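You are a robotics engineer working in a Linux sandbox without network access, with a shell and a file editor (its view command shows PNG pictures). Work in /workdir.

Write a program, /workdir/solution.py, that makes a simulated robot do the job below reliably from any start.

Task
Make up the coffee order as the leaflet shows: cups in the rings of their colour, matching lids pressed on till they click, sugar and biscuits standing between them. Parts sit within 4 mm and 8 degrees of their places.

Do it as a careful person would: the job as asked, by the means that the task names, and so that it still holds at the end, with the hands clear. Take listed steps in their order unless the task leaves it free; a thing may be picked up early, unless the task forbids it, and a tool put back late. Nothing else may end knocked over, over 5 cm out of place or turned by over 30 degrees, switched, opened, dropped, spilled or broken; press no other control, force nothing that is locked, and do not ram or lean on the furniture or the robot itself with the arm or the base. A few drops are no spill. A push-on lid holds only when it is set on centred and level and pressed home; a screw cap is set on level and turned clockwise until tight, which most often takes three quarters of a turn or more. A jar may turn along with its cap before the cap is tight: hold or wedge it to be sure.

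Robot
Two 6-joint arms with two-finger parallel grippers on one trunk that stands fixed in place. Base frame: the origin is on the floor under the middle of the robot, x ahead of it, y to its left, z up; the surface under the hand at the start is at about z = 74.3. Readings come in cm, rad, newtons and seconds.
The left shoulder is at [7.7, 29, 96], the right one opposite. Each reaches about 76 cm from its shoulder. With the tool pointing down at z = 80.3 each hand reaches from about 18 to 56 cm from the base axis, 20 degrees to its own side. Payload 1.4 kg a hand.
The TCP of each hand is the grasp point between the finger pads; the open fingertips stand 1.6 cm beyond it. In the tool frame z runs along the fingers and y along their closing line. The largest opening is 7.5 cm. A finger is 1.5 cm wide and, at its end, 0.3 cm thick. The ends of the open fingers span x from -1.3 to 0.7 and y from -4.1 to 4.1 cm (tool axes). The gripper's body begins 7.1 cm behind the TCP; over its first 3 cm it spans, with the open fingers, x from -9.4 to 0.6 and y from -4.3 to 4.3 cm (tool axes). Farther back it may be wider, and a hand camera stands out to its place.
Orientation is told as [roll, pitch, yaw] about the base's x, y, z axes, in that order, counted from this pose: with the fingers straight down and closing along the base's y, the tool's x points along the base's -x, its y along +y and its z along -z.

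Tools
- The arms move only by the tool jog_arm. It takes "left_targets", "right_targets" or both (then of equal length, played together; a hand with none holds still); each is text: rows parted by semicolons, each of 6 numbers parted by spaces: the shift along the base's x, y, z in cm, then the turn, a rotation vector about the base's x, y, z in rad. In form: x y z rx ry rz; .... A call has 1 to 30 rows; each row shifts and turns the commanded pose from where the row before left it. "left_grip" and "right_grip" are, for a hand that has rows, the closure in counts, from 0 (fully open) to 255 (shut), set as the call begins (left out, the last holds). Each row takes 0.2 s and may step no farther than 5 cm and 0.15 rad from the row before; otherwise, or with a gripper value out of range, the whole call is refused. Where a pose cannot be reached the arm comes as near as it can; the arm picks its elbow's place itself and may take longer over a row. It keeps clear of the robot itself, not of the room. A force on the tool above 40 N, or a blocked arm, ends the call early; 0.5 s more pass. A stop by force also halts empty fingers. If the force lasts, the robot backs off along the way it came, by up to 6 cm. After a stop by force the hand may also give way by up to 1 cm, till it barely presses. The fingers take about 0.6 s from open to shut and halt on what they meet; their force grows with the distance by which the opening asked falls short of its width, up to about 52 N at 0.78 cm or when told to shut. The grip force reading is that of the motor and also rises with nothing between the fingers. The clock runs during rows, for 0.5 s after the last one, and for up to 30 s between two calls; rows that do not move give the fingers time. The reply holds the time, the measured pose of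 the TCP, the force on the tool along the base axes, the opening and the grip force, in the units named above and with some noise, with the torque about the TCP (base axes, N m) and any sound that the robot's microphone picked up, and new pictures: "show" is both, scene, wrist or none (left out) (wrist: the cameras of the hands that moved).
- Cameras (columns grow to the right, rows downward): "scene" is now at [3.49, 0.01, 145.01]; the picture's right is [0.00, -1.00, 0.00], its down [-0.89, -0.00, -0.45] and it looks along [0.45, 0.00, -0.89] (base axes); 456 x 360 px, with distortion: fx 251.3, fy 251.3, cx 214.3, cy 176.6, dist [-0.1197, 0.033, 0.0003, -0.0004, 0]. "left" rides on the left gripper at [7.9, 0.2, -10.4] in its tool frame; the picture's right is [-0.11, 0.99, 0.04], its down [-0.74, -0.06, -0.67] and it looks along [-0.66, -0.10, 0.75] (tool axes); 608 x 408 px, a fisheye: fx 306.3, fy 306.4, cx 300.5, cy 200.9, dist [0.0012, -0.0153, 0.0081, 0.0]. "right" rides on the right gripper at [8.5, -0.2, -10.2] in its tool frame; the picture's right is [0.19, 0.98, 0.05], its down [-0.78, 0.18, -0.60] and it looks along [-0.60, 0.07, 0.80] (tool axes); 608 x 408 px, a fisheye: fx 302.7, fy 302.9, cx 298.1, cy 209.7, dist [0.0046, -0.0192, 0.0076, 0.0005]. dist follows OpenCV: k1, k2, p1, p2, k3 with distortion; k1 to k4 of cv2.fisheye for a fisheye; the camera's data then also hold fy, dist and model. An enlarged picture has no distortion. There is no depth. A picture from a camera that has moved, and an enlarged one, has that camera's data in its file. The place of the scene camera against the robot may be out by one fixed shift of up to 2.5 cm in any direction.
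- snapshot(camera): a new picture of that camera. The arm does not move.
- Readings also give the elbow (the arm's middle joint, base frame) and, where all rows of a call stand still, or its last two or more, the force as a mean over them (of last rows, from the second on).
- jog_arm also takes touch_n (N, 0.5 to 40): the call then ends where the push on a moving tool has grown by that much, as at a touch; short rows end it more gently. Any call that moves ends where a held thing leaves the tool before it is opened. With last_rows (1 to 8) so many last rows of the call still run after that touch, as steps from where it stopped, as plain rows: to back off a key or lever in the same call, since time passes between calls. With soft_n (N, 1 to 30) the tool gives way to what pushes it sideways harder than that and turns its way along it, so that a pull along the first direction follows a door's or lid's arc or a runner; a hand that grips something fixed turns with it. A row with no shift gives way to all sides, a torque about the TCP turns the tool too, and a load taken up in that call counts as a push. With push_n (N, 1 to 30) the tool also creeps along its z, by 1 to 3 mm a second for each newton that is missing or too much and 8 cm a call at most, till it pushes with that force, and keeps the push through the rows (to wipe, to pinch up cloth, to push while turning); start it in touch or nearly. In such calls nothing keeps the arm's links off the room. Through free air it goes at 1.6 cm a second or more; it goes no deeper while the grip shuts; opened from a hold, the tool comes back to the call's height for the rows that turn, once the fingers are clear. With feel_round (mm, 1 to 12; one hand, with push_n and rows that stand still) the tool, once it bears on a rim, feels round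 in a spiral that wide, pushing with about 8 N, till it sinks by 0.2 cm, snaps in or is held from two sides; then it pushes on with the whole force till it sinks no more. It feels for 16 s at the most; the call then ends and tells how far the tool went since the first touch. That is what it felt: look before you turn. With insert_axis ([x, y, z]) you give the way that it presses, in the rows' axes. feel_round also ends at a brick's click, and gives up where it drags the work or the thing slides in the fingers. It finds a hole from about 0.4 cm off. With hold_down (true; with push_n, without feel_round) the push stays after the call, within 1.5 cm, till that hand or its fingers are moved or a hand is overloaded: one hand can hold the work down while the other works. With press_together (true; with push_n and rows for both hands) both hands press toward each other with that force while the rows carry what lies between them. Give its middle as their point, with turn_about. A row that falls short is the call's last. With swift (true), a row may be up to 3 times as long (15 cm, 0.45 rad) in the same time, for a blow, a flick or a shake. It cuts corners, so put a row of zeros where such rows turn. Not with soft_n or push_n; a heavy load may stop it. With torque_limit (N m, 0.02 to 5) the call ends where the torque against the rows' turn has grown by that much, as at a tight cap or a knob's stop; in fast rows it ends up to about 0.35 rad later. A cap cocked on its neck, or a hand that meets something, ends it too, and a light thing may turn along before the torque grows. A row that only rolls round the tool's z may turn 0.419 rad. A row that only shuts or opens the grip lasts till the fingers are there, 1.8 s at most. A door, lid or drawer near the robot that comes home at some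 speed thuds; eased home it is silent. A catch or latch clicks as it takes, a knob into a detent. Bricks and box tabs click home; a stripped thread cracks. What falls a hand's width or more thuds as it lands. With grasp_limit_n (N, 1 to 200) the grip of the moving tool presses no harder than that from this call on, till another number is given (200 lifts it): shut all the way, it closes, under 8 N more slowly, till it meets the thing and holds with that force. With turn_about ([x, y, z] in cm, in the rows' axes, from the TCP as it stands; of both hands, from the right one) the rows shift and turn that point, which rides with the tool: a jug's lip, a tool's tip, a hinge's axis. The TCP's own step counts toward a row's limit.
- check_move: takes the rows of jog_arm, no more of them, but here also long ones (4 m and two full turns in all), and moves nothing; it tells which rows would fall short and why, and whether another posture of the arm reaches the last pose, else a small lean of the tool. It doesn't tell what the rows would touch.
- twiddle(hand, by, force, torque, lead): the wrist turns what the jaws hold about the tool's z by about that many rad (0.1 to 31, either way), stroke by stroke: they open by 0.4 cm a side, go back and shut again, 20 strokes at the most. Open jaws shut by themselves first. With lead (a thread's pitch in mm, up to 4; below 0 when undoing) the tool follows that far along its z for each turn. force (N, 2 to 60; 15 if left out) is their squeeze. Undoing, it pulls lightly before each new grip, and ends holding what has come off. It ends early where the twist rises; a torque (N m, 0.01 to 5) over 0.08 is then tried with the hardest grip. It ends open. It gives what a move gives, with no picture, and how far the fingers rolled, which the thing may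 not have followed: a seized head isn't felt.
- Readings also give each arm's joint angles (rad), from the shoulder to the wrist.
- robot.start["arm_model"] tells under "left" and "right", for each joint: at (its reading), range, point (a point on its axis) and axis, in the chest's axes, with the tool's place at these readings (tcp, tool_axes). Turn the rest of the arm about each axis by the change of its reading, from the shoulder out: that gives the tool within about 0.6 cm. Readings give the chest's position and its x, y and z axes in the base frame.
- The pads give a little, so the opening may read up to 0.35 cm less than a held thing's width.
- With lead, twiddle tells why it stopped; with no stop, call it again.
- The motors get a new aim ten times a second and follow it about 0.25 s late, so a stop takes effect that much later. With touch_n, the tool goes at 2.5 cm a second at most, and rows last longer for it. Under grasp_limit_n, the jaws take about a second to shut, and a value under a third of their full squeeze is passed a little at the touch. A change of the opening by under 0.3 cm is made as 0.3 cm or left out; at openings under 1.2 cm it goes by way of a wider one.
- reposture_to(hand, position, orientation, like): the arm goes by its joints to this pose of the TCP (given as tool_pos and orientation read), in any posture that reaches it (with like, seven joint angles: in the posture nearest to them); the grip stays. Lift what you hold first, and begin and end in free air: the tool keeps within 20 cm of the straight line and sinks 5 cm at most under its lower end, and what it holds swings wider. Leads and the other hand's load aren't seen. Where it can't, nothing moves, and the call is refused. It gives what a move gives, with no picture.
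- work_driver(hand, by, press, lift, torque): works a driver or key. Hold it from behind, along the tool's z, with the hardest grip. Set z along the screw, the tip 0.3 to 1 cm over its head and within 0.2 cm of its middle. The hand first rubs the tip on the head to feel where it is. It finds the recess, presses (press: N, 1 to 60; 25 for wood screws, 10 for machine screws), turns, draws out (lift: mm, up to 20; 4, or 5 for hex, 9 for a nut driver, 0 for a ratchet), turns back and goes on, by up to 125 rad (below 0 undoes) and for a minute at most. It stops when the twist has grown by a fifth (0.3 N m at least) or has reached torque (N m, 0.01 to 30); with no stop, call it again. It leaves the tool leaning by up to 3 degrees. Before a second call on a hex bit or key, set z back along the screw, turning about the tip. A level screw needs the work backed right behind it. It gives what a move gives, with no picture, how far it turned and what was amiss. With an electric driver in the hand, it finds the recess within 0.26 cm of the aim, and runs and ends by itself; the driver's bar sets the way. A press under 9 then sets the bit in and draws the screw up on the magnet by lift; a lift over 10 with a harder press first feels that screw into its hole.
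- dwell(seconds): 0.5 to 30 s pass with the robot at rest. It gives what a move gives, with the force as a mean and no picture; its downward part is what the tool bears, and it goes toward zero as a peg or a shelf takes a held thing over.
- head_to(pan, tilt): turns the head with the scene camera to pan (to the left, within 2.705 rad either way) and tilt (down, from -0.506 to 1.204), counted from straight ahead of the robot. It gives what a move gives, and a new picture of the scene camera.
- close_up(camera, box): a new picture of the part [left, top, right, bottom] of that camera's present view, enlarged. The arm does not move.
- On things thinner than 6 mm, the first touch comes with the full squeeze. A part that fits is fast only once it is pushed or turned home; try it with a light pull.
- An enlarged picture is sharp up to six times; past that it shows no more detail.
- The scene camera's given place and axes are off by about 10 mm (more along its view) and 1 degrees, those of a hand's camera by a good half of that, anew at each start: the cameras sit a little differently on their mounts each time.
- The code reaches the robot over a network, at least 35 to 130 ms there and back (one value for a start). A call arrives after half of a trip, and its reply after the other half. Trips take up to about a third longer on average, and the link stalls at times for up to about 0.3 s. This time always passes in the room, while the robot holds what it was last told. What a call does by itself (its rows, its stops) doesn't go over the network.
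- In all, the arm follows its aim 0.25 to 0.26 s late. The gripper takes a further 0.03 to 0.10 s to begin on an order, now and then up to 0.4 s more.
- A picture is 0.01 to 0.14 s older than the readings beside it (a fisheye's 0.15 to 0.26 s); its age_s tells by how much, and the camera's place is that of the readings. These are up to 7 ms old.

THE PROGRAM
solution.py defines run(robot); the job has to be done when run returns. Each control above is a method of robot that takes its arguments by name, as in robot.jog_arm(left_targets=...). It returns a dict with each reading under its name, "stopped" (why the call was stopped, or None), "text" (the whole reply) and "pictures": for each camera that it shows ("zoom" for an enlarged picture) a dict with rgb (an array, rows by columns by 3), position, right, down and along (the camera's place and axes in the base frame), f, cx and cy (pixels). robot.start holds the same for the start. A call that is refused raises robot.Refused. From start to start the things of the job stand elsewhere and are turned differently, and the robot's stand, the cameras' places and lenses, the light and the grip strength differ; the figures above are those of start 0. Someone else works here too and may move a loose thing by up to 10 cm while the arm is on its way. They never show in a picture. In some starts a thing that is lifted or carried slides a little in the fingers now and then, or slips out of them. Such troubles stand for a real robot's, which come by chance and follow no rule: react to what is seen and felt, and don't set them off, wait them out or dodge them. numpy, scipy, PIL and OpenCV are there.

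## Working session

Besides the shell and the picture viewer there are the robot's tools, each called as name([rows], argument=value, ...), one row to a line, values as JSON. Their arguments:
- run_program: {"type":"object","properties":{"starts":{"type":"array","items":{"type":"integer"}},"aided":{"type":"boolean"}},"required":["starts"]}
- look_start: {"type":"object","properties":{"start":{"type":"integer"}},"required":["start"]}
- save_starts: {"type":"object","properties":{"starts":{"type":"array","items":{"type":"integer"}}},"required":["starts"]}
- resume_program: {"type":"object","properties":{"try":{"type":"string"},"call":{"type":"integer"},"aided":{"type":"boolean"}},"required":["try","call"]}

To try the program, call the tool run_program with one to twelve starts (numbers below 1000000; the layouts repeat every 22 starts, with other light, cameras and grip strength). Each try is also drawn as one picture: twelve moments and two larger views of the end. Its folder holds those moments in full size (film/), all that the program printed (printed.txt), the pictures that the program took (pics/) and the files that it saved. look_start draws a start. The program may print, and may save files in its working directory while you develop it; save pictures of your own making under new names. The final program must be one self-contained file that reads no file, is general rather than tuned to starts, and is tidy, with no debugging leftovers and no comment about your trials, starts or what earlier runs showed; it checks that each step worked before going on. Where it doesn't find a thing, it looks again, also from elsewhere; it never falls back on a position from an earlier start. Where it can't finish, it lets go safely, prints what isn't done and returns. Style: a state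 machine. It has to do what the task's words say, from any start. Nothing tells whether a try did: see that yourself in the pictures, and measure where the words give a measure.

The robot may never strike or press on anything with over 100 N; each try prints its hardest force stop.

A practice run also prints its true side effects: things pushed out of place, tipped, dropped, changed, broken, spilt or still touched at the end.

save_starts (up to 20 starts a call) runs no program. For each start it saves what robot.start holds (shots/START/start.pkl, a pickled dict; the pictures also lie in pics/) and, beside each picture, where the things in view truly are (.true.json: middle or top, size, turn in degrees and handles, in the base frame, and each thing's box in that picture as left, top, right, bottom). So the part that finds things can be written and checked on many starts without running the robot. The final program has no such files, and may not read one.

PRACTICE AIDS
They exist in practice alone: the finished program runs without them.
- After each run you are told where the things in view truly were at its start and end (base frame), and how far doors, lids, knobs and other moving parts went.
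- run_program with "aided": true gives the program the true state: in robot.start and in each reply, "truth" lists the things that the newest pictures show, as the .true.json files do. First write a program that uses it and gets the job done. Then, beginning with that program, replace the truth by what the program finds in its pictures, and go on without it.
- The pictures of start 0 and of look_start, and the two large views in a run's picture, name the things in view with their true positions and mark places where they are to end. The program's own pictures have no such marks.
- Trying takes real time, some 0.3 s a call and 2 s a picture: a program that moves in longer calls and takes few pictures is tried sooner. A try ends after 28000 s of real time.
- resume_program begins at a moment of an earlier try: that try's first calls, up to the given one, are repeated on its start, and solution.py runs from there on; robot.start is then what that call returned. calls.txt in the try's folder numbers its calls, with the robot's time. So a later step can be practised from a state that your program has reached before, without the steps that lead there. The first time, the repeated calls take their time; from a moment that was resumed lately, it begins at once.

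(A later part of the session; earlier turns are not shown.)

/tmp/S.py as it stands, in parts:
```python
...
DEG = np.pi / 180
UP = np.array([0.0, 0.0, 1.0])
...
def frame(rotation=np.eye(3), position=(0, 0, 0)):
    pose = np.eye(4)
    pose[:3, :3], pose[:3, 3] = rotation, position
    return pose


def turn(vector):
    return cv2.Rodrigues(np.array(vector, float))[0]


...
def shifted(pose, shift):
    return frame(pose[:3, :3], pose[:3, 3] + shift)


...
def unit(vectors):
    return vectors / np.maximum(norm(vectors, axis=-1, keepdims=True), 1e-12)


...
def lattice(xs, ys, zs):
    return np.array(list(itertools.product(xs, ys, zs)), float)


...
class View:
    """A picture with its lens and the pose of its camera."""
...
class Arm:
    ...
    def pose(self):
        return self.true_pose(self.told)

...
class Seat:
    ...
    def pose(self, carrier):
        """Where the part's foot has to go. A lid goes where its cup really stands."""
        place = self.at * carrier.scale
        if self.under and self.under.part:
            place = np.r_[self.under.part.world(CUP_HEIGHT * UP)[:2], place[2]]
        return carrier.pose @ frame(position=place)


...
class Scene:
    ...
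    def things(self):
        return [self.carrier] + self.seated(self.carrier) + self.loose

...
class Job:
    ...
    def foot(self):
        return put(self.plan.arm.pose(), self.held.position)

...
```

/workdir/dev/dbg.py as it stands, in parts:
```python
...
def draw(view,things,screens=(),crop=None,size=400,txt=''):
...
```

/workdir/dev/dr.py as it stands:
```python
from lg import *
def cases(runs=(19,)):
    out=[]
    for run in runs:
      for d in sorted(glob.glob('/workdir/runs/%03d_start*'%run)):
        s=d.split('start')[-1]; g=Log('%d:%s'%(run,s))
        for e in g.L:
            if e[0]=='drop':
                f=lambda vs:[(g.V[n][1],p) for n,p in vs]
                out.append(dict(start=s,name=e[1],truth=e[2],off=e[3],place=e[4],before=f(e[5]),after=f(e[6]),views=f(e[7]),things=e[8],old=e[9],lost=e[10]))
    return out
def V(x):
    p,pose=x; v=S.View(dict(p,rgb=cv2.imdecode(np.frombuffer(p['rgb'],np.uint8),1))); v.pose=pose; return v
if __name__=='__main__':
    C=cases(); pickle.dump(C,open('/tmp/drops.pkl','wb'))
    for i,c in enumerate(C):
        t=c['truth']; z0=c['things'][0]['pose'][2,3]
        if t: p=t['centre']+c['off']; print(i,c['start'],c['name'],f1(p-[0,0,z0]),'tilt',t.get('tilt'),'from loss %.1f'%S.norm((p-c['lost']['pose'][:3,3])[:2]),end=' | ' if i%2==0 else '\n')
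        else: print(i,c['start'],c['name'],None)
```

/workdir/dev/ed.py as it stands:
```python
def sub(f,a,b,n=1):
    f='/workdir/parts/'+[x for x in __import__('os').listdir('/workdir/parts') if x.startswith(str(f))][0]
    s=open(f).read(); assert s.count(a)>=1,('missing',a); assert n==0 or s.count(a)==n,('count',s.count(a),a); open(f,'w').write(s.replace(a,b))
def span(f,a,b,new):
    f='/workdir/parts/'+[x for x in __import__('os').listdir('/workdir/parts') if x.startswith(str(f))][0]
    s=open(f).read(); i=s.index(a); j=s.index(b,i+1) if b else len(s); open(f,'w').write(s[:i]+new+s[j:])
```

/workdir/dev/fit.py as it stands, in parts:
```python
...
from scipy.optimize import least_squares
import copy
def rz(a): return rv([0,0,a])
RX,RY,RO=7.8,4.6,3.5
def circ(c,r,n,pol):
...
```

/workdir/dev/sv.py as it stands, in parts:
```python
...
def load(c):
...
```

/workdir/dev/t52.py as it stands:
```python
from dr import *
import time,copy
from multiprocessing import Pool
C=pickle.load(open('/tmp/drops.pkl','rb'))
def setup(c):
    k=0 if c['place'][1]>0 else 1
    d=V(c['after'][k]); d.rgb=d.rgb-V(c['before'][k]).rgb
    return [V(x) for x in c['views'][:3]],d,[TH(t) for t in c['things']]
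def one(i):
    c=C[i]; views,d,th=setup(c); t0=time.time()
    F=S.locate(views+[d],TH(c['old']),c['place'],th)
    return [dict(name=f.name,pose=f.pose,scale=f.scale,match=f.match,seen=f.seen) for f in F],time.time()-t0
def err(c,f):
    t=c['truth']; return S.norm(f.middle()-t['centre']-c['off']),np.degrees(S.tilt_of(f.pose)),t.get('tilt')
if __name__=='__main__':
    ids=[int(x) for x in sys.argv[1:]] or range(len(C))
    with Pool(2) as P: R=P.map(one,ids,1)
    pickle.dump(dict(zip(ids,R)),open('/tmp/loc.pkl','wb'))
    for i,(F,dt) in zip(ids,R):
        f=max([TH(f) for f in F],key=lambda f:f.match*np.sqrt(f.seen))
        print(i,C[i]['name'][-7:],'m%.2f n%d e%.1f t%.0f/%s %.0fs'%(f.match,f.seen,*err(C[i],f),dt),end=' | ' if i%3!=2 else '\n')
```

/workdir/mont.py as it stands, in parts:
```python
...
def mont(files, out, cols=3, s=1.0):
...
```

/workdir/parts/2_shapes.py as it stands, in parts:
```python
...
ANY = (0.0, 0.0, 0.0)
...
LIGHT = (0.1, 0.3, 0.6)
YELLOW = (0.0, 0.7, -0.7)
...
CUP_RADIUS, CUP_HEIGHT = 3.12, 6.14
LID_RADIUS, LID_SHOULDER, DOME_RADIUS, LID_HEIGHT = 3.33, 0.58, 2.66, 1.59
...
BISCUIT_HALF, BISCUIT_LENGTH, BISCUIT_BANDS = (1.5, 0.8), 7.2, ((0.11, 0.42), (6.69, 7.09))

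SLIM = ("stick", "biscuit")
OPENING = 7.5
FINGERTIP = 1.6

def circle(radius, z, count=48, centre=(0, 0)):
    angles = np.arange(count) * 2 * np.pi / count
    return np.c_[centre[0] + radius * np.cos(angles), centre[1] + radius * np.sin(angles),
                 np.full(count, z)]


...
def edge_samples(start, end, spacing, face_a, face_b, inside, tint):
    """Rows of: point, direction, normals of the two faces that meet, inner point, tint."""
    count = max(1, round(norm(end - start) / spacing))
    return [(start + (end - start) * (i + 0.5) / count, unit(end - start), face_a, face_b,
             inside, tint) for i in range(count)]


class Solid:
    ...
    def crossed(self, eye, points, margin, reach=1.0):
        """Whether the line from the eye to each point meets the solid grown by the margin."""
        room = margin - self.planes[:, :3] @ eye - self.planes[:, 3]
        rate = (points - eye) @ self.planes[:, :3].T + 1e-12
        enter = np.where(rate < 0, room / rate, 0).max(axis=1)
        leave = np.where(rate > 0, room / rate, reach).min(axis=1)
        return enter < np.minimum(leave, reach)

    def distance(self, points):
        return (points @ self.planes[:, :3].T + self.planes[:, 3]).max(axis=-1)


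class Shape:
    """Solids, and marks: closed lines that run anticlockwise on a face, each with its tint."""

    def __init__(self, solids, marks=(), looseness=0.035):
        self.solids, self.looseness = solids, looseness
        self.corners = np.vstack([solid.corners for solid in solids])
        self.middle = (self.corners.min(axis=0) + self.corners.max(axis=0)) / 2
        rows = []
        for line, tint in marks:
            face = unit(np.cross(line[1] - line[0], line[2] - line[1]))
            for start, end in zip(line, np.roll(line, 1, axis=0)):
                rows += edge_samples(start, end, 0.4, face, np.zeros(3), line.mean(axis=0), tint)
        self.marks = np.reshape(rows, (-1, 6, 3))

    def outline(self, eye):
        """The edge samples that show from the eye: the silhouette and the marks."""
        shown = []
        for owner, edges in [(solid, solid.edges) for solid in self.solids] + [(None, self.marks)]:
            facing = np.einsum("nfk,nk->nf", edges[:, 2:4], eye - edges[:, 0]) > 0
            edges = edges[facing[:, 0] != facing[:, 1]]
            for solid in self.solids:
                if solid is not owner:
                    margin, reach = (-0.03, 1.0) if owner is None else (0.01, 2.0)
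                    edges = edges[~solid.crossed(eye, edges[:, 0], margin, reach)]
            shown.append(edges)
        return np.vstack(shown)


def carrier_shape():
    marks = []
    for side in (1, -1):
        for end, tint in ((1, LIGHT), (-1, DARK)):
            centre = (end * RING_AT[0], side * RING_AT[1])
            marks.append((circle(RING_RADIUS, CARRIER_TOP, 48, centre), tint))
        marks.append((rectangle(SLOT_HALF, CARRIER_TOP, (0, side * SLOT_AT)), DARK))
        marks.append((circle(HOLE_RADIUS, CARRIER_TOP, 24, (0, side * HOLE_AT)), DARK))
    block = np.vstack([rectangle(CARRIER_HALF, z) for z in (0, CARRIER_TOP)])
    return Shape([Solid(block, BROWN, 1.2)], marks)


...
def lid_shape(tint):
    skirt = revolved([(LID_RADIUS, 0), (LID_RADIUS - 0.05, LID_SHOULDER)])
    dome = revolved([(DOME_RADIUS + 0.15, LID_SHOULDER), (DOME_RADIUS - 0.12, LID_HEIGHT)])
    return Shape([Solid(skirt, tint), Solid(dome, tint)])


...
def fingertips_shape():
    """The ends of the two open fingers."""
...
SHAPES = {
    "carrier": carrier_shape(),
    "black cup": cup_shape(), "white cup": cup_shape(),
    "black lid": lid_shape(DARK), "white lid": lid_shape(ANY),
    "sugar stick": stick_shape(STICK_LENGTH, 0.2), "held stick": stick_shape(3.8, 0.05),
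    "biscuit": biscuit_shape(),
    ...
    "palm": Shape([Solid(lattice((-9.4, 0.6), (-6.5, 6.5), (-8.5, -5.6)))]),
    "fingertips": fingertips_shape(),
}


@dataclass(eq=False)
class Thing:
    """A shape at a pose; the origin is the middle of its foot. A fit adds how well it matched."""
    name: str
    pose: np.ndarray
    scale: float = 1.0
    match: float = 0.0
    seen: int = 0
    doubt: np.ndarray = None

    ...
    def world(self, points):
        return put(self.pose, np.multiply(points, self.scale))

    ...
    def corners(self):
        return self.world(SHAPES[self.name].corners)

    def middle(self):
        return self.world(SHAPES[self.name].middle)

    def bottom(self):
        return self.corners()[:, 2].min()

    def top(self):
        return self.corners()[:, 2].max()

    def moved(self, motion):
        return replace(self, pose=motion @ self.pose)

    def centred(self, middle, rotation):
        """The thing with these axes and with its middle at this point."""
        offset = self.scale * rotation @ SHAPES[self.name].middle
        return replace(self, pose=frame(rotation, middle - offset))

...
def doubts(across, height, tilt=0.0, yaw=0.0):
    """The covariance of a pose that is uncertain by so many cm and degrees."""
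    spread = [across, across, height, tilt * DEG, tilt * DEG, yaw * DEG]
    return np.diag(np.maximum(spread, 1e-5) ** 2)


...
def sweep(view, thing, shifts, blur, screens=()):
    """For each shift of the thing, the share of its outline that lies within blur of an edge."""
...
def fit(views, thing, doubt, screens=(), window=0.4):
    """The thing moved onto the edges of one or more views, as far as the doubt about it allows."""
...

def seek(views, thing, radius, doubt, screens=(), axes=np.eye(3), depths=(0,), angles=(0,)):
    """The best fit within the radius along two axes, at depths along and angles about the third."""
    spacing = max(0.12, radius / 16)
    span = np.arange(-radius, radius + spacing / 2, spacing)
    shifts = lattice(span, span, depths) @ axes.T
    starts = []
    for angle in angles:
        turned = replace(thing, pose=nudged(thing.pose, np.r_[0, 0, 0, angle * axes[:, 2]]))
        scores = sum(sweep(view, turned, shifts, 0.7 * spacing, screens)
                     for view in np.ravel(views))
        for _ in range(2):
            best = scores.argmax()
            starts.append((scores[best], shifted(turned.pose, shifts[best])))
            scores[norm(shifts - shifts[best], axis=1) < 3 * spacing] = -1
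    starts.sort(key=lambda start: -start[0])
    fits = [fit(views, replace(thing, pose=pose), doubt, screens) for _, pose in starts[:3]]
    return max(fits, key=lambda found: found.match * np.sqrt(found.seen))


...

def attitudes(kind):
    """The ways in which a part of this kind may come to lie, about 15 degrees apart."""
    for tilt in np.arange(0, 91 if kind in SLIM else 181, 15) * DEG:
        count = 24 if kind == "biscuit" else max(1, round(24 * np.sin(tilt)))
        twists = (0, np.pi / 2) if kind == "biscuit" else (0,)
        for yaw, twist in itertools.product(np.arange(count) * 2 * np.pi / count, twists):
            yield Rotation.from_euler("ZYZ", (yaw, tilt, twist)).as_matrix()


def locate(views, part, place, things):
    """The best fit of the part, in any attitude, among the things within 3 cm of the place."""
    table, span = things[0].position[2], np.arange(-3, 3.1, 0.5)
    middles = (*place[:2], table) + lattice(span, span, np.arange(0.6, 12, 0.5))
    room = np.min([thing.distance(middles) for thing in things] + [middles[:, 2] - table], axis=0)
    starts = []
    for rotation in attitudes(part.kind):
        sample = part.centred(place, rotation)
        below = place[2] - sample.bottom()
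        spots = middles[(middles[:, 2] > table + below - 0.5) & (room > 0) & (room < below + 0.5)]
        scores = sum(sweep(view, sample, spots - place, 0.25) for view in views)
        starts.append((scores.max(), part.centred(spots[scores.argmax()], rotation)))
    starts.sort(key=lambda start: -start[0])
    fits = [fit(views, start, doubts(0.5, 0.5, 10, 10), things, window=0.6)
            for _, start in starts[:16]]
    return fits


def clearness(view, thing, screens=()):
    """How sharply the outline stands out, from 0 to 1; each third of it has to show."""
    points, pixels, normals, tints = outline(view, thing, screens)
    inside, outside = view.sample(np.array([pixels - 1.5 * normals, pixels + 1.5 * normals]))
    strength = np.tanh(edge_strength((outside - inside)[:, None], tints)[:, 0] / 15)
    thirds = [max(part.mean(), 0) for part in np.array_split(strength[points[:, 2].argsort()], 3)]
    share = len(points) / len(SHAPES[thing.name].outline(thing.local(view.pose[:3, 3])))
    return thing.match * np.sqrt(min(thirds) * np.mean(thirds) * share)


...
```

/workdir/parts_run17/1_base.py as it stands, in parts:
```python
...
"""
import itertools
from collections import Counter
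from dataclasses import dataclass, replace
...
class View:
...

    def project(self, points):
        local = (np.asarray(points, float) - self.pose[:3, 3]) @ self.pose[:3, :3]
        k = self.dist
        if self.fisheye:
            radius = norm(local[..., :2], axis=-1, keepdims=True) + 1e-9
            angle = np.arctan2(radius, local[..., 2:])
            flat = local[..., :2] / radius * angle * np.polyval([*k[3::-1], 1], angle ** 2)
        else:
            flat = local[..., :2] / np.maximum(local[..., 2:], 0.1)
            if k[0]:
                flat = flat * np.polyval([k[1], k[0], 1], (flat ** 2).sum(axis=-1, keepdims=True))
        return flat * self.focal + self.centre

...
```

```bash
cd /workdir/dev; export OMP_NUM_THREADS=1; python3 - <<'E'
from ed import *
sub(1,'import itertools\n','import copy\nimport itertools\n')
sub(1,'''    def project(self, points):''','''    def shifted(self, shift):
        view = copy.copy(self)
        view.pose = shifted(self.pose, shift)
        return view

    def project(self, points):''')
sub(2,'''    def distance(self, points):
        local = self.local(points)''','''    def flipped(self):
        """The thing turned end for end."""
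        return self.centred(self.middle(), self.pose[:3, :3] * (-1, 1, -1))

    def distance(self, points):
        local = self.local(points)''')
span(2,'''    fits = [fit(views, start, doubts(0.5, 0.5, 10, 10)''','def clearness','''    fits = [fit_loosely(views, start, things) for _, start in starts[:16]]
    fits.sort(key=worth, reverse=True)
    return fits + [fit_loosely(views, found.flipped(), things) for found in fits[:4]]


''')
sub(2,'''def attitudes(kind):''','''def worth(found):
    return found.match * np.sqrt(found.seen)


def fit_loosely(views, thing, screens):
    """A fit of the whole pose in views of which each may be out by a few mm."""
    doubt = doubts(0.5, 0.5, 10, 10)
    thing = fit(views, thing, doubt, screens, window=0.6)
    for _ in range(2):
        shifts = [thing.position - fit(view, thing, doubts(0.2, 0.2), screens, 0.5).position
                  for view in views]
        thing = fit(list(map(View.shifted, views, shifts)), thing, doubt, screens)
    return thing


def attitudes(kind):''')
E
timeout 575 python3 t52.py
```

```text
0 ite cup m0.92 n234 e0.4 t38/38 12s | 1 ack cup m0.92 n224 e0.1 t0/0 10s | 2 ite lid m0.98 n196 e0.2 t12/12 13s
3 ite lid m0.88 n176 e0.2 t176/180 8s | 4 r stick m0.96 n370 e0.1 t100/None 7s | 5 r stick m0.98 n365 e0.2 t180/None 7s
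6 biscuit m0.88 n350 e0.1 t0/0 14s | 7 biscuit m0.76 n226 e0.3 t0/0 17s | 8 ack cup m0.70 n222 e0.3 t78/83 14s
9 ite lid m0.99 n197 e0.1 t34/34 12s | 10 ite lid m0.97 n201 e0.5 t34/34 9s | 11 r stick m0.98 n364 e1.4 t121/None 5s
12 r stick m1.00 n367 e0.3 t0/None 6s | 13 biscuit m0.92 n335 e0.1 t0/0 14s | 14 biscuit m0.95 n320 e0.4 t90/90 12s
15 ack cup m0.78 n249 e0.5 t179/180 9s | 16 ite lid m0.90 n181 e0.3 t6/0 5s | 17 ack lid m0.99 n198 e0.3 t1/0 6s
18 r stick m0.98 n261 e0.2 t97/None 6s | 19 r stick m1.00 n369 e0.2 t1/None 5s | 20 biscuit m0.80 n303 e0.1 t0/0 15s
21 biscuit m0.93 n372 e0.2 t90/90 9s | 22 ack cup m0.56 n167 e1.0 t84/82 7s | 23 ite lid m0.86 n172 e0.2 t6/0 5s
24 ack lid m0.67 n80 e0.7 t15/38 9s | 25 r stick m1.00 n311 e0.1 t12/None 6s | 26 r stick m1.00 n322 e0.1 t88/None 5s
27 biscuit m0.88 n329 e0.2 t0/0 11s | 28 biscuit m0.95 n328 e0.3 t89/90 8s | 29 ack cup m0.94 n213 e0.1 t0/0 12s
30 ite lid m0.98 n157 e1.1 t179/0 8s | 31 ite lid m0.92 n160 e0.1 t0/0 7s | 32 r stick m1.00 n384 e0.1 t90/None 4s
33 r stick m0.98 n292 e0.2 t1/None 6s | 34 biscuit m0.84 n279 e0.3 t90/90 9s | 35 biscuit m0.88 n353 e0.2 t90/90 6s
36 ack cup m0.84 n227 e0.1 t0/0 8s | 37 ack lid m0.81 n155 e0.1 t178/180 5s | 38 ite lid m0.67 n135 e1.2 t10/180 5s
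39 r stick m0.97 n354 e0.3 t1/None 6s | 40 r stick m0.91 n349 e0.2 t90/None 5s | 41 biscuit m0.93 n300 e0.3 t90/90 15s
42 biscuit m0.88 n344 e0.1 t0/0 13s | 43 ack cup m0.78 n219 e0.3 t42/43 9s | 44 ite lid m0.95 n196 e0.1 t47/47 13s
45 r stick m1.00 n360 e0.3 t0/None 5s | 46 r stick m0.94 n354 e0.3 t0/None 5s | 47 biscuit m0.85 n338 e0.3 t89/90 11s
48 biscuit m0.79 n284 e0.2 t0/0 16s | 49 ack cup m0.90 n220 e0.1 t0/0 10s | 50 ack cup m0.98 n302 e0.1 t0/0 7s
51 ite lid m0.81 n161 e0.2 t7/0 7s | 52 ack lid m0.90 n179 e0.2 t1/0 8s | 53 r stick m0.97 n337 e0.1 t178/None 7s
54 r stick m0.94 n343 e0.1 t180/None 6s | 55 biscuit m0.82 n234 e0.3 t61/61 13s | 56 biscuit m0.75 n281 e0.1 t0/0 14s
```

```bash
cd /workdir/dev; export OMP_NUM_THREADS=1; cat > t53.py <<'E'
from t52 import *
R=pickle.load(open('/tmp/loc.pkl','rb')); ims=[]
for i in map(int,sys.argv[1:]):
    views,d,th=setup(C[i]); d.rgb=d.rgb+128
    f=max([TH(f) for f in R[i][0]],key=S.worth)
    ims+=[draw(v,[f],th,crop=1.6,size=240,txt=str(i)) for v in views+[d]]
mont(ims,'/workdir/v/a.png',4)
E
python3 t53.py 11 22 24 30 38 16
```

```text
(no output)
```

View /workdir/v/a.png

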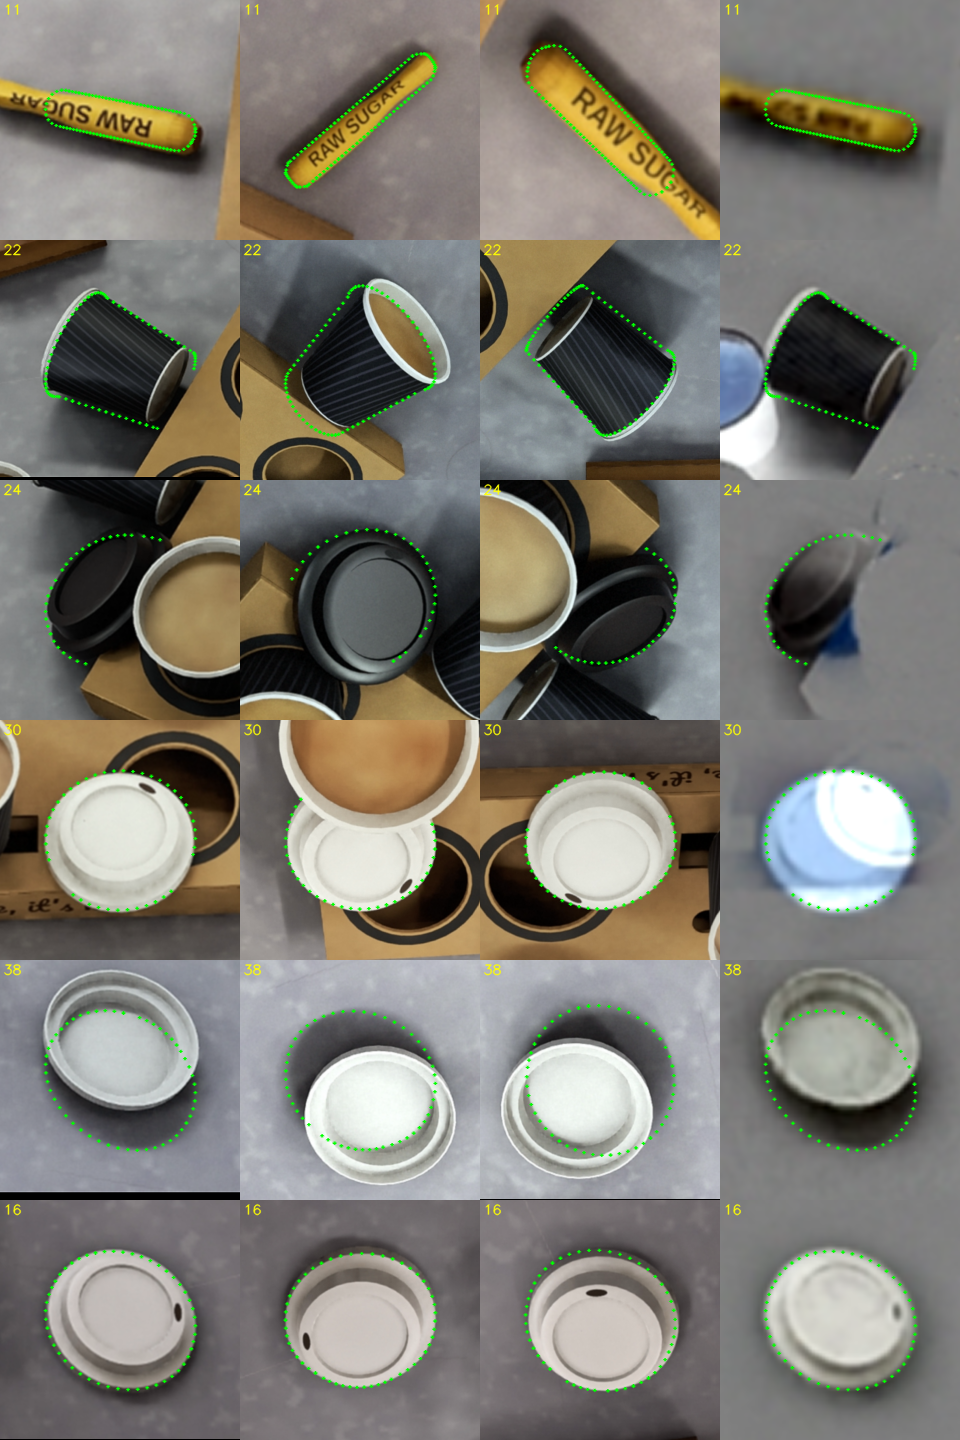

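```bash
cd /workdir/dev; export OMP_NUM_THREADS=1; python3 - <<'E'
from ed import *
span(2,'def fit_loosely','def clearness','''def fit_loosely(views, thing, doubt, screens):
    """A fit in views of which each may be out by a few mm."""
    start = thing = fit(views, thing, doubt, screens, window=0.6)
    for _ in range(2):
        shifts = [thing.position - fit(view, thing, doubts(0.2, 0.2), screens, 0.5).position
                  for view in views]
        thing = fit(list(map(View.shifted, views, shifts)), thing, doubt, screens)
    return thing


def attitudes(kind, tilts):
    """The axes of a part of this kind at these tilts, turned every way in steps of 15 degrees."""
    for tilt in np.multiply(tilts, DEG):
        count = 24 if kind == "biscuit" else max(1, round(24 * np.sin(tilt)))
        twists = (0, np.pi / 2) if kind == "biscuit" else (0,)
        for yaw, twist in itertools.product(np.arange(count) * 2 * np.pi / count, twists):
            yield Rotation.from_euler("ZYZ", (yaw, tilt, twist)).as_matrix()


def likeliest(views, choices, count):
    """Of things that each come with the spots where their middle may be, the best placed ones."""
    starts = []
    for thing, spots in choices:
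        if len(spots):
            scores = sum(sweep(view, thing, spots - thing.middle(), 0.25) for view in views)
            starts.append((scores.max(), thing.centred(spots[scores.argmax()], thing.pose[:3, :3])))
    return [thing for _, thing in sorted(starts, key=lambda start: -start[0])[:count]]


def resting_fits(views, part, place, things):
    """Fits of the part within 3 cm of the place, at rest on the table or on top of a thing."""
    span = np.arange(-3, 3.1, 0.3)
    levels = [things[0].bottom()] + [thing.top() for thing in things if thing.distance(place) < 4]
    samples = [part.centred(place, axes) for axes in attitudes(part.kind, RESTING_TILTS[part.kind])]
    samples = [sample.moved(frame(position=(level - sample.bottom()) * UP))
               for sample in samples for level in np.unique(np.round(levels, 1))]
    choices = [(sample, sample.middle() + lattice(span, span, (0,))) for sample in samples]
    return [fit_loosely(views, start, doubts(0.5, 0, 0, 10), things)
            for start in likeliest(views, choices, 8)]


def leaning_fits(views, part, place, things):
    """Fits of the part within 3 cm of the place, leaning on one of the things in any way."""
    table, span = things[0].bottom(), np.arange(-3, 3.1, 0.5)
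    spots = (*place[:2], table) + lattice(span, span, np.arange(1, 12, 0.5))
    room = np.min([thing.distance(spots) for thing in things], axis=0)
    spots = spots[(room > -0.5) & (room < 4)]
    tilts = range(0, 91 if part.kind in SLIM else 181, 15)
    samples = [part.centred(place, axes) for axes in attitudes(part.kind, tilts)]
    choices = [(sample, spots[spots[:, 2] - place[2] > table - sample.bottom() - 0.5])
               for sample in samples]
    fits = [fit_loosely(views, start, doubts(0.5, 0.5, 10, 10), things)
            for start in likeliest(views, choices, 14)]
    fits += [fit_loosely(views, found.flipped(), doubts(0.5, 0.5, 10, 10), things)
             for found in sorted(fits, key=worth)[-3:]]
    return [found for found in fits if found.bottom() > table - 0.5
            and min(thing.distance(found.corners()).min() for thing in things) < 0.6]


def locate(views, part, place, things):
    return resting_fits(views, part, place, things), leaning_fits(views, part, place, things)


''')
sub(2,'SLIM = ("stick", "biscuit")\n','SLIM = ("stick", "biscuit")\nRESTING_TILTS = {"cup": (0, 82, 180), "lid": (0, 180), "stick": (0, 90), "biscuit": (0, 90)}\n')
s=open('t52.py').read()
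s=s.replace("return [dict(name=f.name,pose=f.pose,scale=f.scale,match=f.match,seen=f.seen) for f in F],","return [[dict(name=f.name,pose=f.pose,scale=f.scale,match=f.match,seen=f.seen) for f in G] for G in F],")
s=s[:s.index("    for i,(F,dt)")]+'''    for i,(F,dt) in zip(ids,R):
        o=[]
        for G in F:
            if G: f=max([TH(f) for f in G],key=S.worth); o.append('w%.1f e%.1f t%.0f'%(S.worth(f),*err(C[i],f)[:2]))
        print(i,C[i]['name'][-3:],C[i]['truth'].get('tilt',''),' / '.join(o),end=' | ' if i%3!=2 else '\\n')
'''
open('t52.py','w').write(s)
E
timeout 578 python3 t52.py
```

```text
0 cup 38 w7.4 e1.4 t82 / w13.9 e0.4 t38 | 1 cup 0 w14.1 e0.0 t0 / w14.0 e0.1 t0 | 2 lid 12 w6.2 e0.3 t0 / w13.4 e0.2 t12
3 lid 180 w9.6 e0.2 t180 / w3.6 e3.5 t63 | 4 ick  w4.1 e6.2 t0 | 5 ick  w18.4 e0.2 t0 / w18.6 e0.2 t180
6 uit 0 w16.3 e0.0 t0 / w16.6 e0.1 t0 | 7 uit 0 w6.7 e0.9 t0 / w10.9 e0.3 t0 | 8 cup 83 w12.3 e0.1 t82 / w14.3 e0.1 t84
9 lid 34 w6.2 e1.6 t180 / w13.9 e0.1 t34 | 10 lid 34 w4.6 e1.8 t180 / w13.7 e0.5 t34 | 11 ick  w14.2 e0.2 t90
12 ick  w19.2 e0.2 t0 / w19.1 e0.3 t0 | 13 uit 0 w16.9 e0.1 t0 | 14 uit 90 w17.9 e0.1 t90 / w17.0 e0.4 t90
15 cup 180 w10.3 e0.4 t180 / w7.0 e0.7 t85 | 16 lid 0 w8.4 e0.1 t180 | 17 lid 0 w13.8 e0.2 t0
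18 ick  w17.6 e0.6 t90 / w15.7 e0.3 t97 | 19 ick  w19.3 e0.2 t0 / w19.2 e0.2 t179 | 20 uit 0 w14.0 e0.1 t0 / w14.1 e0.1 t0
21 uit 90 w18.1 e0.2 t90 | 22 cup 82 w15.0 e0.1 t82 / w6.7 e0.9 t84 | 23 lid 0 w9.1 e0.1 t0
24 lid 38 w5.2 e2.0 t180 / w5.2 e1.0 t34 | 25 ick  w12.6 e0.6 t0 / w17.6 e0.1 t12 | 26 ick  w17.9 e0.2 t90 / w13.0 e1.1 t77
27 uit 0 w15.7 e0.1 t0 / w15.9 e0.2 t0 | 28 uit 90 w10.6 e0.6 t90 / w10.3 e1.6 t87 | 29 cup 0 w13.5 e0.2 t0 / w13.6 e0.1 t0
30 lid 0 w11.7 e0.2 t0 / w12.1 e1.1 t179 | 31 lid 0 w11.3 e0.1 t0 / w11.6 e0.1 t0 | 32 ick  w19.6 e0.2 t90
33 ick  w14.1 e0.8 t0 / w16.5 e0.2 t180 | 34 uit 90 w13.8 e0.1 t90 / w6.1 e1.3 t85 | 35 uit 90 w15.2 e0.2 t90
36 cup 0 w10.8 e0.2 t0 / w12.3 e0.2 t0 | 37 lid 180 w10.1 e0.2 t180 | 38 lid 180 w6.4 e1.2 t0
39 ick  w18.3 e0.2 t0 / w18.3 e0.3 t1 | 40 ick  w16.3 e0.1 t90 | 41 uit 90 w16.1 e0.1 t90 / w16.1 e0.3 t90
42 uit 0 w16.5 e0.1 t0 / w16.4 e0.1 t0 | 43 cup 43 w7.0 e1.3 t82 / w7.1 e0.7 t84 | 44 lid 47 w4.4 e2.4 t180 / w13.5 e0.1 t47
45 ick  w19.0 e0.2 t0 | 46 ick  w17.6 e0.1 t0 / w12.0 e2.2 t44 | 47 uit 90 w14.2 e0.2 t90
48 uit 0 w13.3 e0.1 t0 / w13.2 e0.2 t0 | 49 cup 0 w13.5 e0.1 t0 / w13.5 e0.1 t0 | 50 cup 0 w16.3 e0.1 t0 / w3.7 e5.2 t42
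51 lid 0 w7.0 e0.1 t0 / w4.8 e1.2 t139 | 52 lid 0 w12.6 e0.0 t0 / w12.2 e0.2 t1 | 53 ick  w17.7 e0.0 t0 / w17.9 e0.1 t178
54 ick  w17.0 e0.1 t0 / w15.9 e0.1 t180 | 55 uit 61 w4.9 e0.9 t90 / w12.7 e0.2 t59 | 56 uit 0 w12.4 e0.1 t0 / w12.6 e0.1 t0
```

```bash
cd /workdir/dev; export OMP_NUM_THREADS=1; cat > t54.py <<'E'
from t52 import *
for tint in (S.ANY,S.LIGHT):
  S.SHAPES['white lid']=S.lid_shape(tint)
  for i in (3,16,23,30,31,38,51)+((15,36,37,17) if tint==S.ANY else ()):
    c=C[i]; views,d,th=setup(c); t=c['truth']; o=[]
    p=TH(c['old']).centred(t['centre']+c['off'],S.turn([0,np.radians(t['tilt']),0]))
    for v in views+[d]:
        ax=v.pose[:3,:3]
        f=S.seek(v,p,0.9,S.doubts(.2,.2),th,axes=ax); g=S.seek(v,p.flipped(),1.3,S.doubts(.2,.2),th,axes=ax)
        o.append('%.2f/%.2f %s'%(f.match,g.match,f1(f.position-p.position)))
    print(i,*o)
E
python3 t54.py
```

```text
3 0.90/0.58 [0.2 0.0 0.1] 0.70/0.69 [0.2 0.2 0.0] 0.72/0.74 [0.1 0.1 -0.0] 0.98/0.96 [0.3 0.1 0.2]
16 0.90/0.68 [0.2 -0.1 -0.0] 0.67/0.78 [0.4 -0.1 0.0] 0.60/0.88 [0.1 0.2 0.0] 0.88/0.70 [0.3 -0.1 0.1]
23 0.90/0.78 [0.0 0.0 -0.0] 0.78/0.66 [0.0 0.2 0.0] 0.58/0.82 [0.0 0.3 0.0] 0.92/0.64 [0.1 -0.0 -0.0]
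30 1.00/0.92 [0.0 0.0 0.1] 1.00/0.40 [0.2 -0.1 0.0] 1.00/0.78 [0.1 -0.0 0.0] 1.00/0.98 [0.1 0.0 0.1]
31 0.95/0.88 [-0.1 0.1 -0.0] 0.98/0.93 [-0.1 0.2 0.1] 0.96/0.86 [-0.0 -0.0 0.1] 0.76/0.71 [0.1 0.1 -0.0]
38 0.98/0.92 [0.1 -0.1 0.0] 1.00/0.87 [0.0 0.1 -0.0] 0.96/0.76 [-0.0 -0.1 -0.0] 1.00/1.00 [0.2 -0.1 0.1]
51 0.52/0.52 [-0.3 -0.1 -0.3] 0.70/0.60 [0.0 0.1 -0.0] 0.90/0.82 [-0.0 0.1 -0.0] 1.00/0.68 [0.1 0.0 -0.0]
15 0.86/0.48 [0.0 0.2 -0.1] 0.90/0.36 [0.2 0.4 0.1] 0.90/0.46 [-0.1 0.6 0.3] 0.70/0.49 [-0.0 0.2 -0.0]
36 0.78/0.55 [0.0 -0.1 -0.1] 0.99/0.45 [-0.0 -0.2 -0.1] 0.63/0.59 [0.1 0.0 -0.5] 0.70/0.60 [-0.1 -0.1 -0.1]
37 0.58/0.84 [-0.1 -0.1 -0.2] 0.94/0.84 [-0.0 -0.1 -0.1] 0.72/0.50 [0.1 0.1 -0.4] 0.90/0.54 [-0.2 -0.0 -0.0]
17 1.00/0.82 [-0.1 0.0 -0.1] 0.98/0.90 [-0.2 -0.1 0.0] 1.00/0.90 [-0.1 0.0 0.0] 1.00/1.00 [-0.1 0.1 -0.0]
3 0.90/0.56 [0.2 0.0 0.1] 0.70/0.58 [0.2 0.2 0.0] 0.74/0.62 [0.1 0.1 0.0] 0.98/0.96 [0.3 0.0 0.1]
16 0.86/0.58 [0.2 -0.1 0.0] 0.61/0.72 [0.4 -0.1 0.1] 0.62/0.80 [0.2 0.2 0.0] 0.88/0.62 [0.3 -0.1 0.1]
23 0.88/0.74 [0.0 0.0 -0.0] 0.78/0.66 [0.0 0.2 0.0] 0.56/0.70 [0.0 0.3 0.0] 0.92/0.62 [0.1 -0.0 -0.0]
30 1.00/0.92 [0.0 0.0 0.1] 1.00/0.42 [0.2 -0.1 0.0] 1.00/0.78 [0.1 -0.0 0.0] 1.00/1.00 [0.1 0.0 0.1]
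31 0.88/0.81 [-0.0 0.0 -0.0] 1.00/0.90 [-0.1 0.2 0.1] 0.96/0.86 [-0.0 -0.0 0.1] 0.74/0.69 [0.1 0.1 -0.0]
38 0.98/0.90 [0.1 -0.1 0.0] 1.00/0.52 [0.0 0.1 -0.0] 0.72/0.67 [0.1 -0.0 -0.2] 1.00/1.00 [0.2 -0.1 0.1]
51 0.42/0.46 [0.1 -0.0 -0.2] 0.70/0.60 [0.0 0.1 -0.0] 0.56/0.74 [-0.1 0.3 -0.1] 1.00/0.70 [0.1 0.0 -0.0]
```

```bash
cd /workdir/dev; export OMP_NUM_THREADS=1; cat > t55.py <<'E'
from t52 import *
R=pickle.load(open('/tmp/loc.pkl','rb')); ims=[]
def rect(i,k,fn,tilt=None):
    c=C[i]; views,d,th=setup(c); t=c['truth']; v=views[k]
    p=TH(c['old']).centred(t['centre']+c['off'],S.turn([0,np.radians(t['tilt']),0])) if 'bis' not in c['name'] else max([TH(f) for f in R[i][0][0]],key=S.worth)
    f=S.seek(v,p,0.6,S.doubts(.2,.2),th,axes=v.pose[:3,:3])
    s=np.arange(-4,4,0.03); a,b=np.meshgrid(s,-s); side=np.sign(f.local(v.pose[:3,3])[1])
    I=np.ascontiguousarray(v.sample(v.project(f.world(fn(a,b,side)))).astype(np.uint8)[...,::-1])
    for u in range(-3,4):
        q=int((u+4)/.03); cv2.line(I,(q,128),(q,138),(0,255,0),1); cv2.line(I,(128,q),(138,q),(0,255,0),1)
    ims.append(I)
pl=lambda z:lambda a,b,s:np.dstack([a,b,a*0+z])
face=lambda a,b,s:np.dstack([-s*a,a*0+s*.8,b+3.6])
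rect(30,2,pl(1.59));rect(17,1,pl(1.59));rect(38,1,pl(0));rect(37,1,pl(0));rect(50,1,pl(6.14));rect(15,1,pl(0));rect(21,1,face);rect(47,1,face)
mont(ims,'/workdir/v/a.png',4)
E
python3 t55.py
```

```text
(no output)
```

View /workdir/v/a.png

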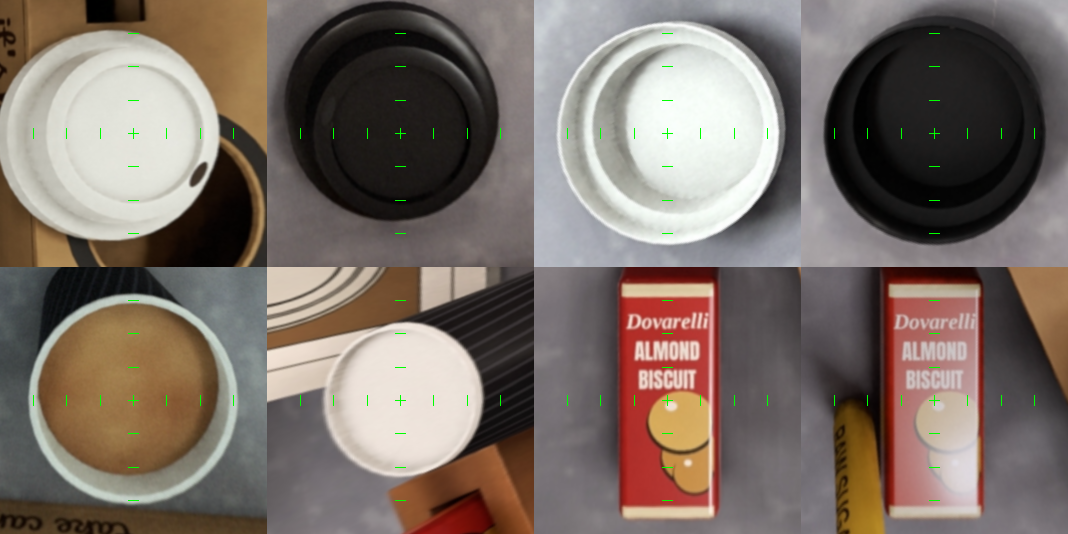

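```bash
cd /workdir/dev; export OMP_NUM_THREADS=1; python3 - <<'E'
from ed import *
span(2,'class Shape:','def carrier_shape','''class Shape:
    """Solids, and marks: closed lines that run anticlockwise on a face, each with its tint."""

    def __init__(self, solids, marks=(), looseness=0.035):
        self.solids, self.marks, self.looseness = solids, list(marks), looseness
        self.corners = np.vstack([solid.corners for solid in solids])
        self.middle = (self.corners.min(axis=0) + self.corners.max(axis=0)) / 2
        rows = []
        for line, tint in marks:
            face = unit(np.cross(line[1] - line[0], line[2] - line[1]))
            for start, end in zip(line, np.roll(line, 1, axis=0)):
                rows += edge_samples(start, end, 0.4, face, np.zeros(3), line.mean(axis=0), tint)
        self.edges = np.reshape(rows, (-1, 6, 3))

    def marked(self, marks):
        return Shape(self.solids, self.marks + marks, self.looseness)

    def outline(self, eye):
        """The edge samples that show from the eye: the silhouette and the marks."""
        def facing(edges):
            faces = np.einsum("nfk,nk->nf", edges[:, 2:4], eye - edges[:, 0]) > 0
            return edges[faces[:, 0] != faces[:, 1]]

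        shown = []
        for solid in self.solids:
            edges = facing(solid.edges)
            for other in self.solids:
                if other is not solid:
                    edges = edges[~other.crossed(eye, edges[:, 0], 0.01, reach=2.0)]
            shown.append(edges)
        return np.vstack(shown + [facing(self.edges)])


''')
sub(2,'''    "fingertips": fingertips_shape(),
}
''','''    "fingertips": fingertips_shape(),
}
# A part that has fallen is known by more marks, which tell its top from its foot.
TELLING_MARKS = {
    "cup": [(circle(CUP_RADIUS, CUP_HEIGHT), LIGHT), (circle(2.3, 0)[::-1], LIGHT)],
    "lid": [(circle(2.03, LID_HEIGHT, 36), ANY), (circle(2.65, 0.5, 36)[::-1], ANY)],
    "biscuit": [(circle(0.92, BISCUIT_HALF[1], 24, (3.0, -0.42))[:, [1, 2, 0]] * (side, side, 1),
                 YELLOW) for side in (1, -1)],
}
SHAPES.update({f"fallen {name}": shape.marked(marks) for name, shape in SHAPES.items()
               for kind, marks in TELLING_MARKS.items() if kind in name})
SHAPES["fallen sugar stick"] = SHAPES["held stick"]
''')
sub(2,'''        if len(spots):
            scores = sum(sweep(view, thing, spots - thing.middle(), 0.25) for view in views)
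            starts.append((scores.max(), thing.centred(spots[scores.argmax()], thing.pose[:3, :3])))
''','''        if len(spots):
            scores = sum(sweep(view, thing, spots - thing.middle(), 0.2) for view in views)
            starts += [(score, thing.centred(spot, thing.pose[:3, :3]))
                       for score, spot in peaks_of(scores, spots, 0.8)]
''')
sub(2,'''        for _ in range(2):
            best = scores.argmax()
            starts.append((scores[best], shifted(turned.pose, shifts[best])))
            scores[norm(shifts - shifts[best], axis=1) < 3 * spacing] = -1
''','''        starts += [(score, shifted(turned.pose, shift))
                   for score, shift in peaks_of(scores, shifts, 3 * spacing)]
''')
sub(2,'''def worth(found):
    return found.match * np.sqrt(found.seen)


''','')
sub(2,'max(fits, key=lambda found: found.match * np.sqrt(found.seen))','max(fits, key=worth)')
sub(2,'''def seek(views''','''def worth(found):
    return found.match * np.sqrt(found.seen)


def peaks_of(scores, spots, apart):
    """The best score with its spot, and the best one that lies apart from that."""
    first = scores.argmax()
    second = np.where(norm(spots - spots[first], axis=1) < apart, -1, scores).argmax()
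    return [(scores[i], spots[i]) for i in (first, second)]


def seek(views''')
sub(2,'tilts = range(0, 91 if part.kind in SLIM else 181, 15)','tilts = range(0, 181 if part.kind == "lid" else 136, 15)')
sub(2,'start = thing = fit','thing = fit')
sub(2,'''def locate(views, part, place, things):
''','''def locate(views, part, place, things):
    part = replace(part, name=f"fallen {part.name}")
''')
E
(timeout 1200 python3 t52.py > /tmp/o52.txt 2>&1 &) ; sleep 540; cat /tmp/o52.txt
```

```text
0 cup 38 w4.7 e1.6 t0 / w18.2 e0.4 t38 | 1 cup 0 w15.8 e0.0 t0 / w17.8 e0.0 t1 | 2 lid 12 w8.1 e0.2 t0 / w12.8 e0.1 t11
3 lid 180 w14.3 e0.2 t180 / w3.3 e3.0 t109 | 4 ick  w4.5 e7.6 t90 | 5 ick  w11.2 e0.2 t0 / w11.5 e0.2 t0
6 uit 0 w17.2 e0.0 t0 / w17.8 e0.1 t0 | 7 uit 0 w10.4 e1.0 t0 / w12.5 e0.3 t0 | 8 cup 83 w14.6 e0.1 t82 / w19.7 e0.1 t84
9 lid 34 w5.4 e2.0 t180 / w12.6 e0.1 t33 | 10 lid 34 w5.4 e1.9 t0 / w13.5 e0.4 t34 | 11 ick  w12.3 e0.1 t90 / w10.8 e3.2 t75
12 ick  w12.3 e0.2 t0 / w12.3 e0.3 t1 | 13 uit 0 w18.4 e0.1 t0 | 14 uit 90 w18.7 e0.1 t90 / w16.9 e0.4 t90
15 cup 180 w15.8 e0.4 t180 / w4.7 e3.8 t101 | 16 lid 0 w10.1 e0.4 t0 | 17 lid 0 w11.8 e0.2 t0
18 ick  w11.3 e0.6 t90 / w11.7 e0.3 t95 | 19 ick  w11.9 e0.2 t0 / w12.0 e0.2 t1 | 20 uit 0 w16.3 e0.1 t0 / w15.2 e0.1 t0
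21 uit 90 w19.4 e0.2 t90 | 22 cup 82 w13.7 e0.1 t82 / w6.3 e2.6 t136 | 23 lid 0 w10.0 e0.1 t0
24 lid 38 w4.5 e2.0 t180 / w7.8 e0.2 t35 | 25 ick  w6.8 e2.7 t90 / w11.7 e0.1 t168 | 26 ick  w13.0 e0.3 t90 / w10.1 e1.8 t87
27 uit 0 w18.1 e0.1 t0 / w17.9 e0.1 t0 | 28 uit 90 w9.6 e0.6 t90 / w9.2 e2.2 t96 | 29 cup 0 w16.2 e0.1 t0 / w18.1 e0.2 t1
30 lid 0 w9.4 e0.6 t0 / w11.5 e0.1 t2 | 31 lid 0 w8.5 e0.2 t180 / w11.3 e0.2 t2 | 32 ick  w13.3 e0.1 t90
33 ick  w9.4 e0.8 t0 / w9.5 e0.7 t1 | 34 uit 90 w15.6 e0.1 t90 | 35 uit 90 w16.9 e0.1 t90
36 cup 0 w15.8 e0.1 t0 / w17.5 e0.1 t1 | 37 lid 180 w14.3 e0.2 t180 | 38 lid 180 w16.2 e0.1 t180
39 ick  w10.3 e0.3 t0 / w12.7 e0.3 t179 | 40 ick  w12.5 e0.1 t90 | 41 uit 90 w18.3 e0.1 t90 / w16.9 e0.3 t90
42 uit 0 w18.4 e0.1 t0 / w18.3 e0.1 t0 | 43 cup 43 w4.5 e2.1 t82 / w13.3 e0.5 t41 | 44 lid 47 w4.9 e1.7 t180 / w12.8 e0.1 t47
45 ick  w12.0 e0.2 t0 | 46 ick  w11.3 e0.1 t0 | 47 uit 90 w14.5 e0.2 t90
48 uit 0 w13.1 e0.1 t0 / w12.9 e0.2 t0 | 49 cup 0 w16.1 e0.1 t0 / w17.1 e0.1 t1 | 50 cup 0 w18.2 e0.1 t0 / w4.2 e5.1 t80
51 lid 0 w9.1 e0.1 t0 | 52 lid 0 w11.2 e0.1 t0 / w11.3 e0.0 t3 | 53 ick  w10.5 e2.9 t0 / w11.1 e2.1 t2
54 ick  w9.7 e0.2 t0 / w10.1 e0.2 t180 | 55 uit 61 w3.7 e1.0 t90 / w11.8 e0.3 t62 | 56 uit 0 w12.3 e0.1 t0 / w12.7 e0.1 t0
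```

```bash
cd /workdir/dev; export OMP_NUM_THREADS=1; python3 - <<'E'
from ed import *
sub(2,'SHAPES["fallen sugar stick"] = SHAPES["held stick"]\n','')
sub(2,'''    "biscuit": [(circle(0.92''','''    "stick": [],
    "biscuit": [(circle(0.92''')
sub(2,'''        shifts = [thing.position - fit(view, thing, doubts(0.2, 0.2), screens, 0.5).position
                  for view in views]
        thing = fit(list(map(View.shifted, views, shifts)), thing, doubt, screens)
''','''        each = [seek(view, thing, 0.36, doubts(0.2, 0.2), screens, view.pose[:3, :3]) for view in views]
        thing = fit([view.shifted(thing.position - seen.position) for view, seen in zip(views, each)],
                    thing, doubt, screens, window=0.25)
''')
sub(2,'doubts(0.5, 0, 0, 10), things)','doubts(0.5, 0.01, 0, 10), things)')
sub(2,'tilts = range(0, 181 if part.kind == "lid" else 136, 15)','tilts = range(0, {"lid": 181, "stick": 91}.get(part.kind, 136), 15)')
E
(timeout 1500 python3 t52.py > /tmp/o52.txt 2>&1; echo done >> /tmp/o52.txt) & sleep 570; cat /tmp/o52.txt
```

```text
0 cup 38 w5.9 e1.6 t0 / w18.4 e0.4 t38 | 1 cup 0 w16.1 e0.0 t0 / w17.8 e0.0 t1 | 2 lid 12 w8.4 e0.2 t0 / w13.6 e0.7 t11
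3 lid 180 w14.4 e0.2 t180 / w4.5 e3.1 t111 | 4 ick  w5.0 e6.2 t0 | 5 ick  w18.0 e0.2 t0 / w18.4 e0.2 t179
6 uit 0 w17.3 e0.0 t0 / w17.8 e0.1 t0 | 7 uit 0 w10.1 e1.0 t0 / w12.5 e0.3 t0 | 8 cup 83 w14.6 e0.1 t82 / w19.6 e0.1 t84
9 lid 34 w6.4 e1.9 t180 / w12.6 e0.1 t33 | 10 lid 34 w5.7 e1.9 t0 / w13.5 e0.4 t34 | 11 ick  w15.8 e0.2 t90
12 ick  w19.2 e0.2 t0 / w19.1 e0.3 t0 | 13 uit 0 w18.4 e0.1 t0 | 14 uit 90 w18.9 e0.1 t90 / w17.6 e0.4 t90
15 cup 180 w17.4 e0.6 t180 / w4.3 e3.6 t91 | 16 lid 0 w11.3 e0.4 t0 | 17 lid 0 w12.0 e0.2 t0
18 ick  w17.3 e0.6 t90 / w15.0 e0.1 t83 | 19 ick  w19.2 e0.2 t0 / w19.2 e0.2 t1 | 20 uit 0 w15.5 e0.1 t0 / w16.0 e0.1 t0
21 uit 90 w19.5 e0.2 t90 | 22 cup 82 w14.3 e0.1 t82 / w5.8 e2.6 t135 | 23 lid 0 w9.9 e0.1 t0
24 lid 38 w4.9 e2.0 t180 / w7.7 e0.1 t35 | 25 ick  w12.8 e0.5 t0 / w17.6 e0.1 t168 | 26 ick  w17.9 e0.2 t90 / w15.4 e2.4 t91
27 uit 0 w18.1 e0.1 t0 / w18.0 e0.1 t0 | 28 uit 90 w9.6 e0.6 t90 / w9.6 e2.2 t96 | 29 cup 0 w16.0 e0.1 t0 / w18.1 e0.2 t1
30 lid 0 w9.6 e0.6 t0 / w11.2 e1.1 t179 | 31 lid 0 w8.6 e0.6 t180 / w11.2 e0.1 t2 | 32 ick  w19.6 e0.2 t90
33 ick  w17.7 e0.8 t0 / w16.9 e0.3 t179 | 34 uit 90 w15.7 e0.2 t90 | 35 uit 90 w17.1 e0.1 t90
36 cup 0 w15.8 e0.1 t0 / w17.5 e0.1 t0 | 37 lid 180 w14.4 e0.2 t180 | 38 lid 180 w16.5 e0.1 t180
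39 ick  w18.2 e0.2 t0 / w14.0 e1.0 t165 | 40 ick  w16.3 e0.1 t90 | 41 uit 90 w18.7 e0.1 t90 / w17.0 e0.3 t90
42 uit 0 w18.4 e0.1 t0 / w18.3 e0.1 t0 | 43 cup 43 w5.8 e2.1 t82 / w13.7 e0.5 t41 | 44 lid 47 w5.0 e2.7 t0 / w12.9 e0.1 t47
45 ick  w19.0 e0.2 t0 | 46 ick  w17.9 e0.1 t0 / w11.9 e2.2 t44 | 47 uit 90 w14.6 e0.2 t90
48 uit 0 w13.1 e0.1 t0 / w12.9 e0.2 t0 | 49 cup 0 w16.1 e0.1 t0 / w17.2 e0.1 t1 | 50 cup 0 w18.6 e0.1 t0 / w4.3 e5.1 t59
51 lid 0 w9.3 e0.1 t0 | 52 lid 0 w11.2 e0.1 t0 / w11.4 e0.1 t3 | 53 ick  w17.9 e0.0 t0 / w18.0 e0.1 t2
54 ick  w15.3 e0.1 t0 / w16.9 e0.1 t180 | 55 uit 61 w4.0 e0.7 t90 / w12.1 e0.3 t62 | 56 uit 0 w12.4 e0.1 t0 / w13.6 e1.0 t0
done
```

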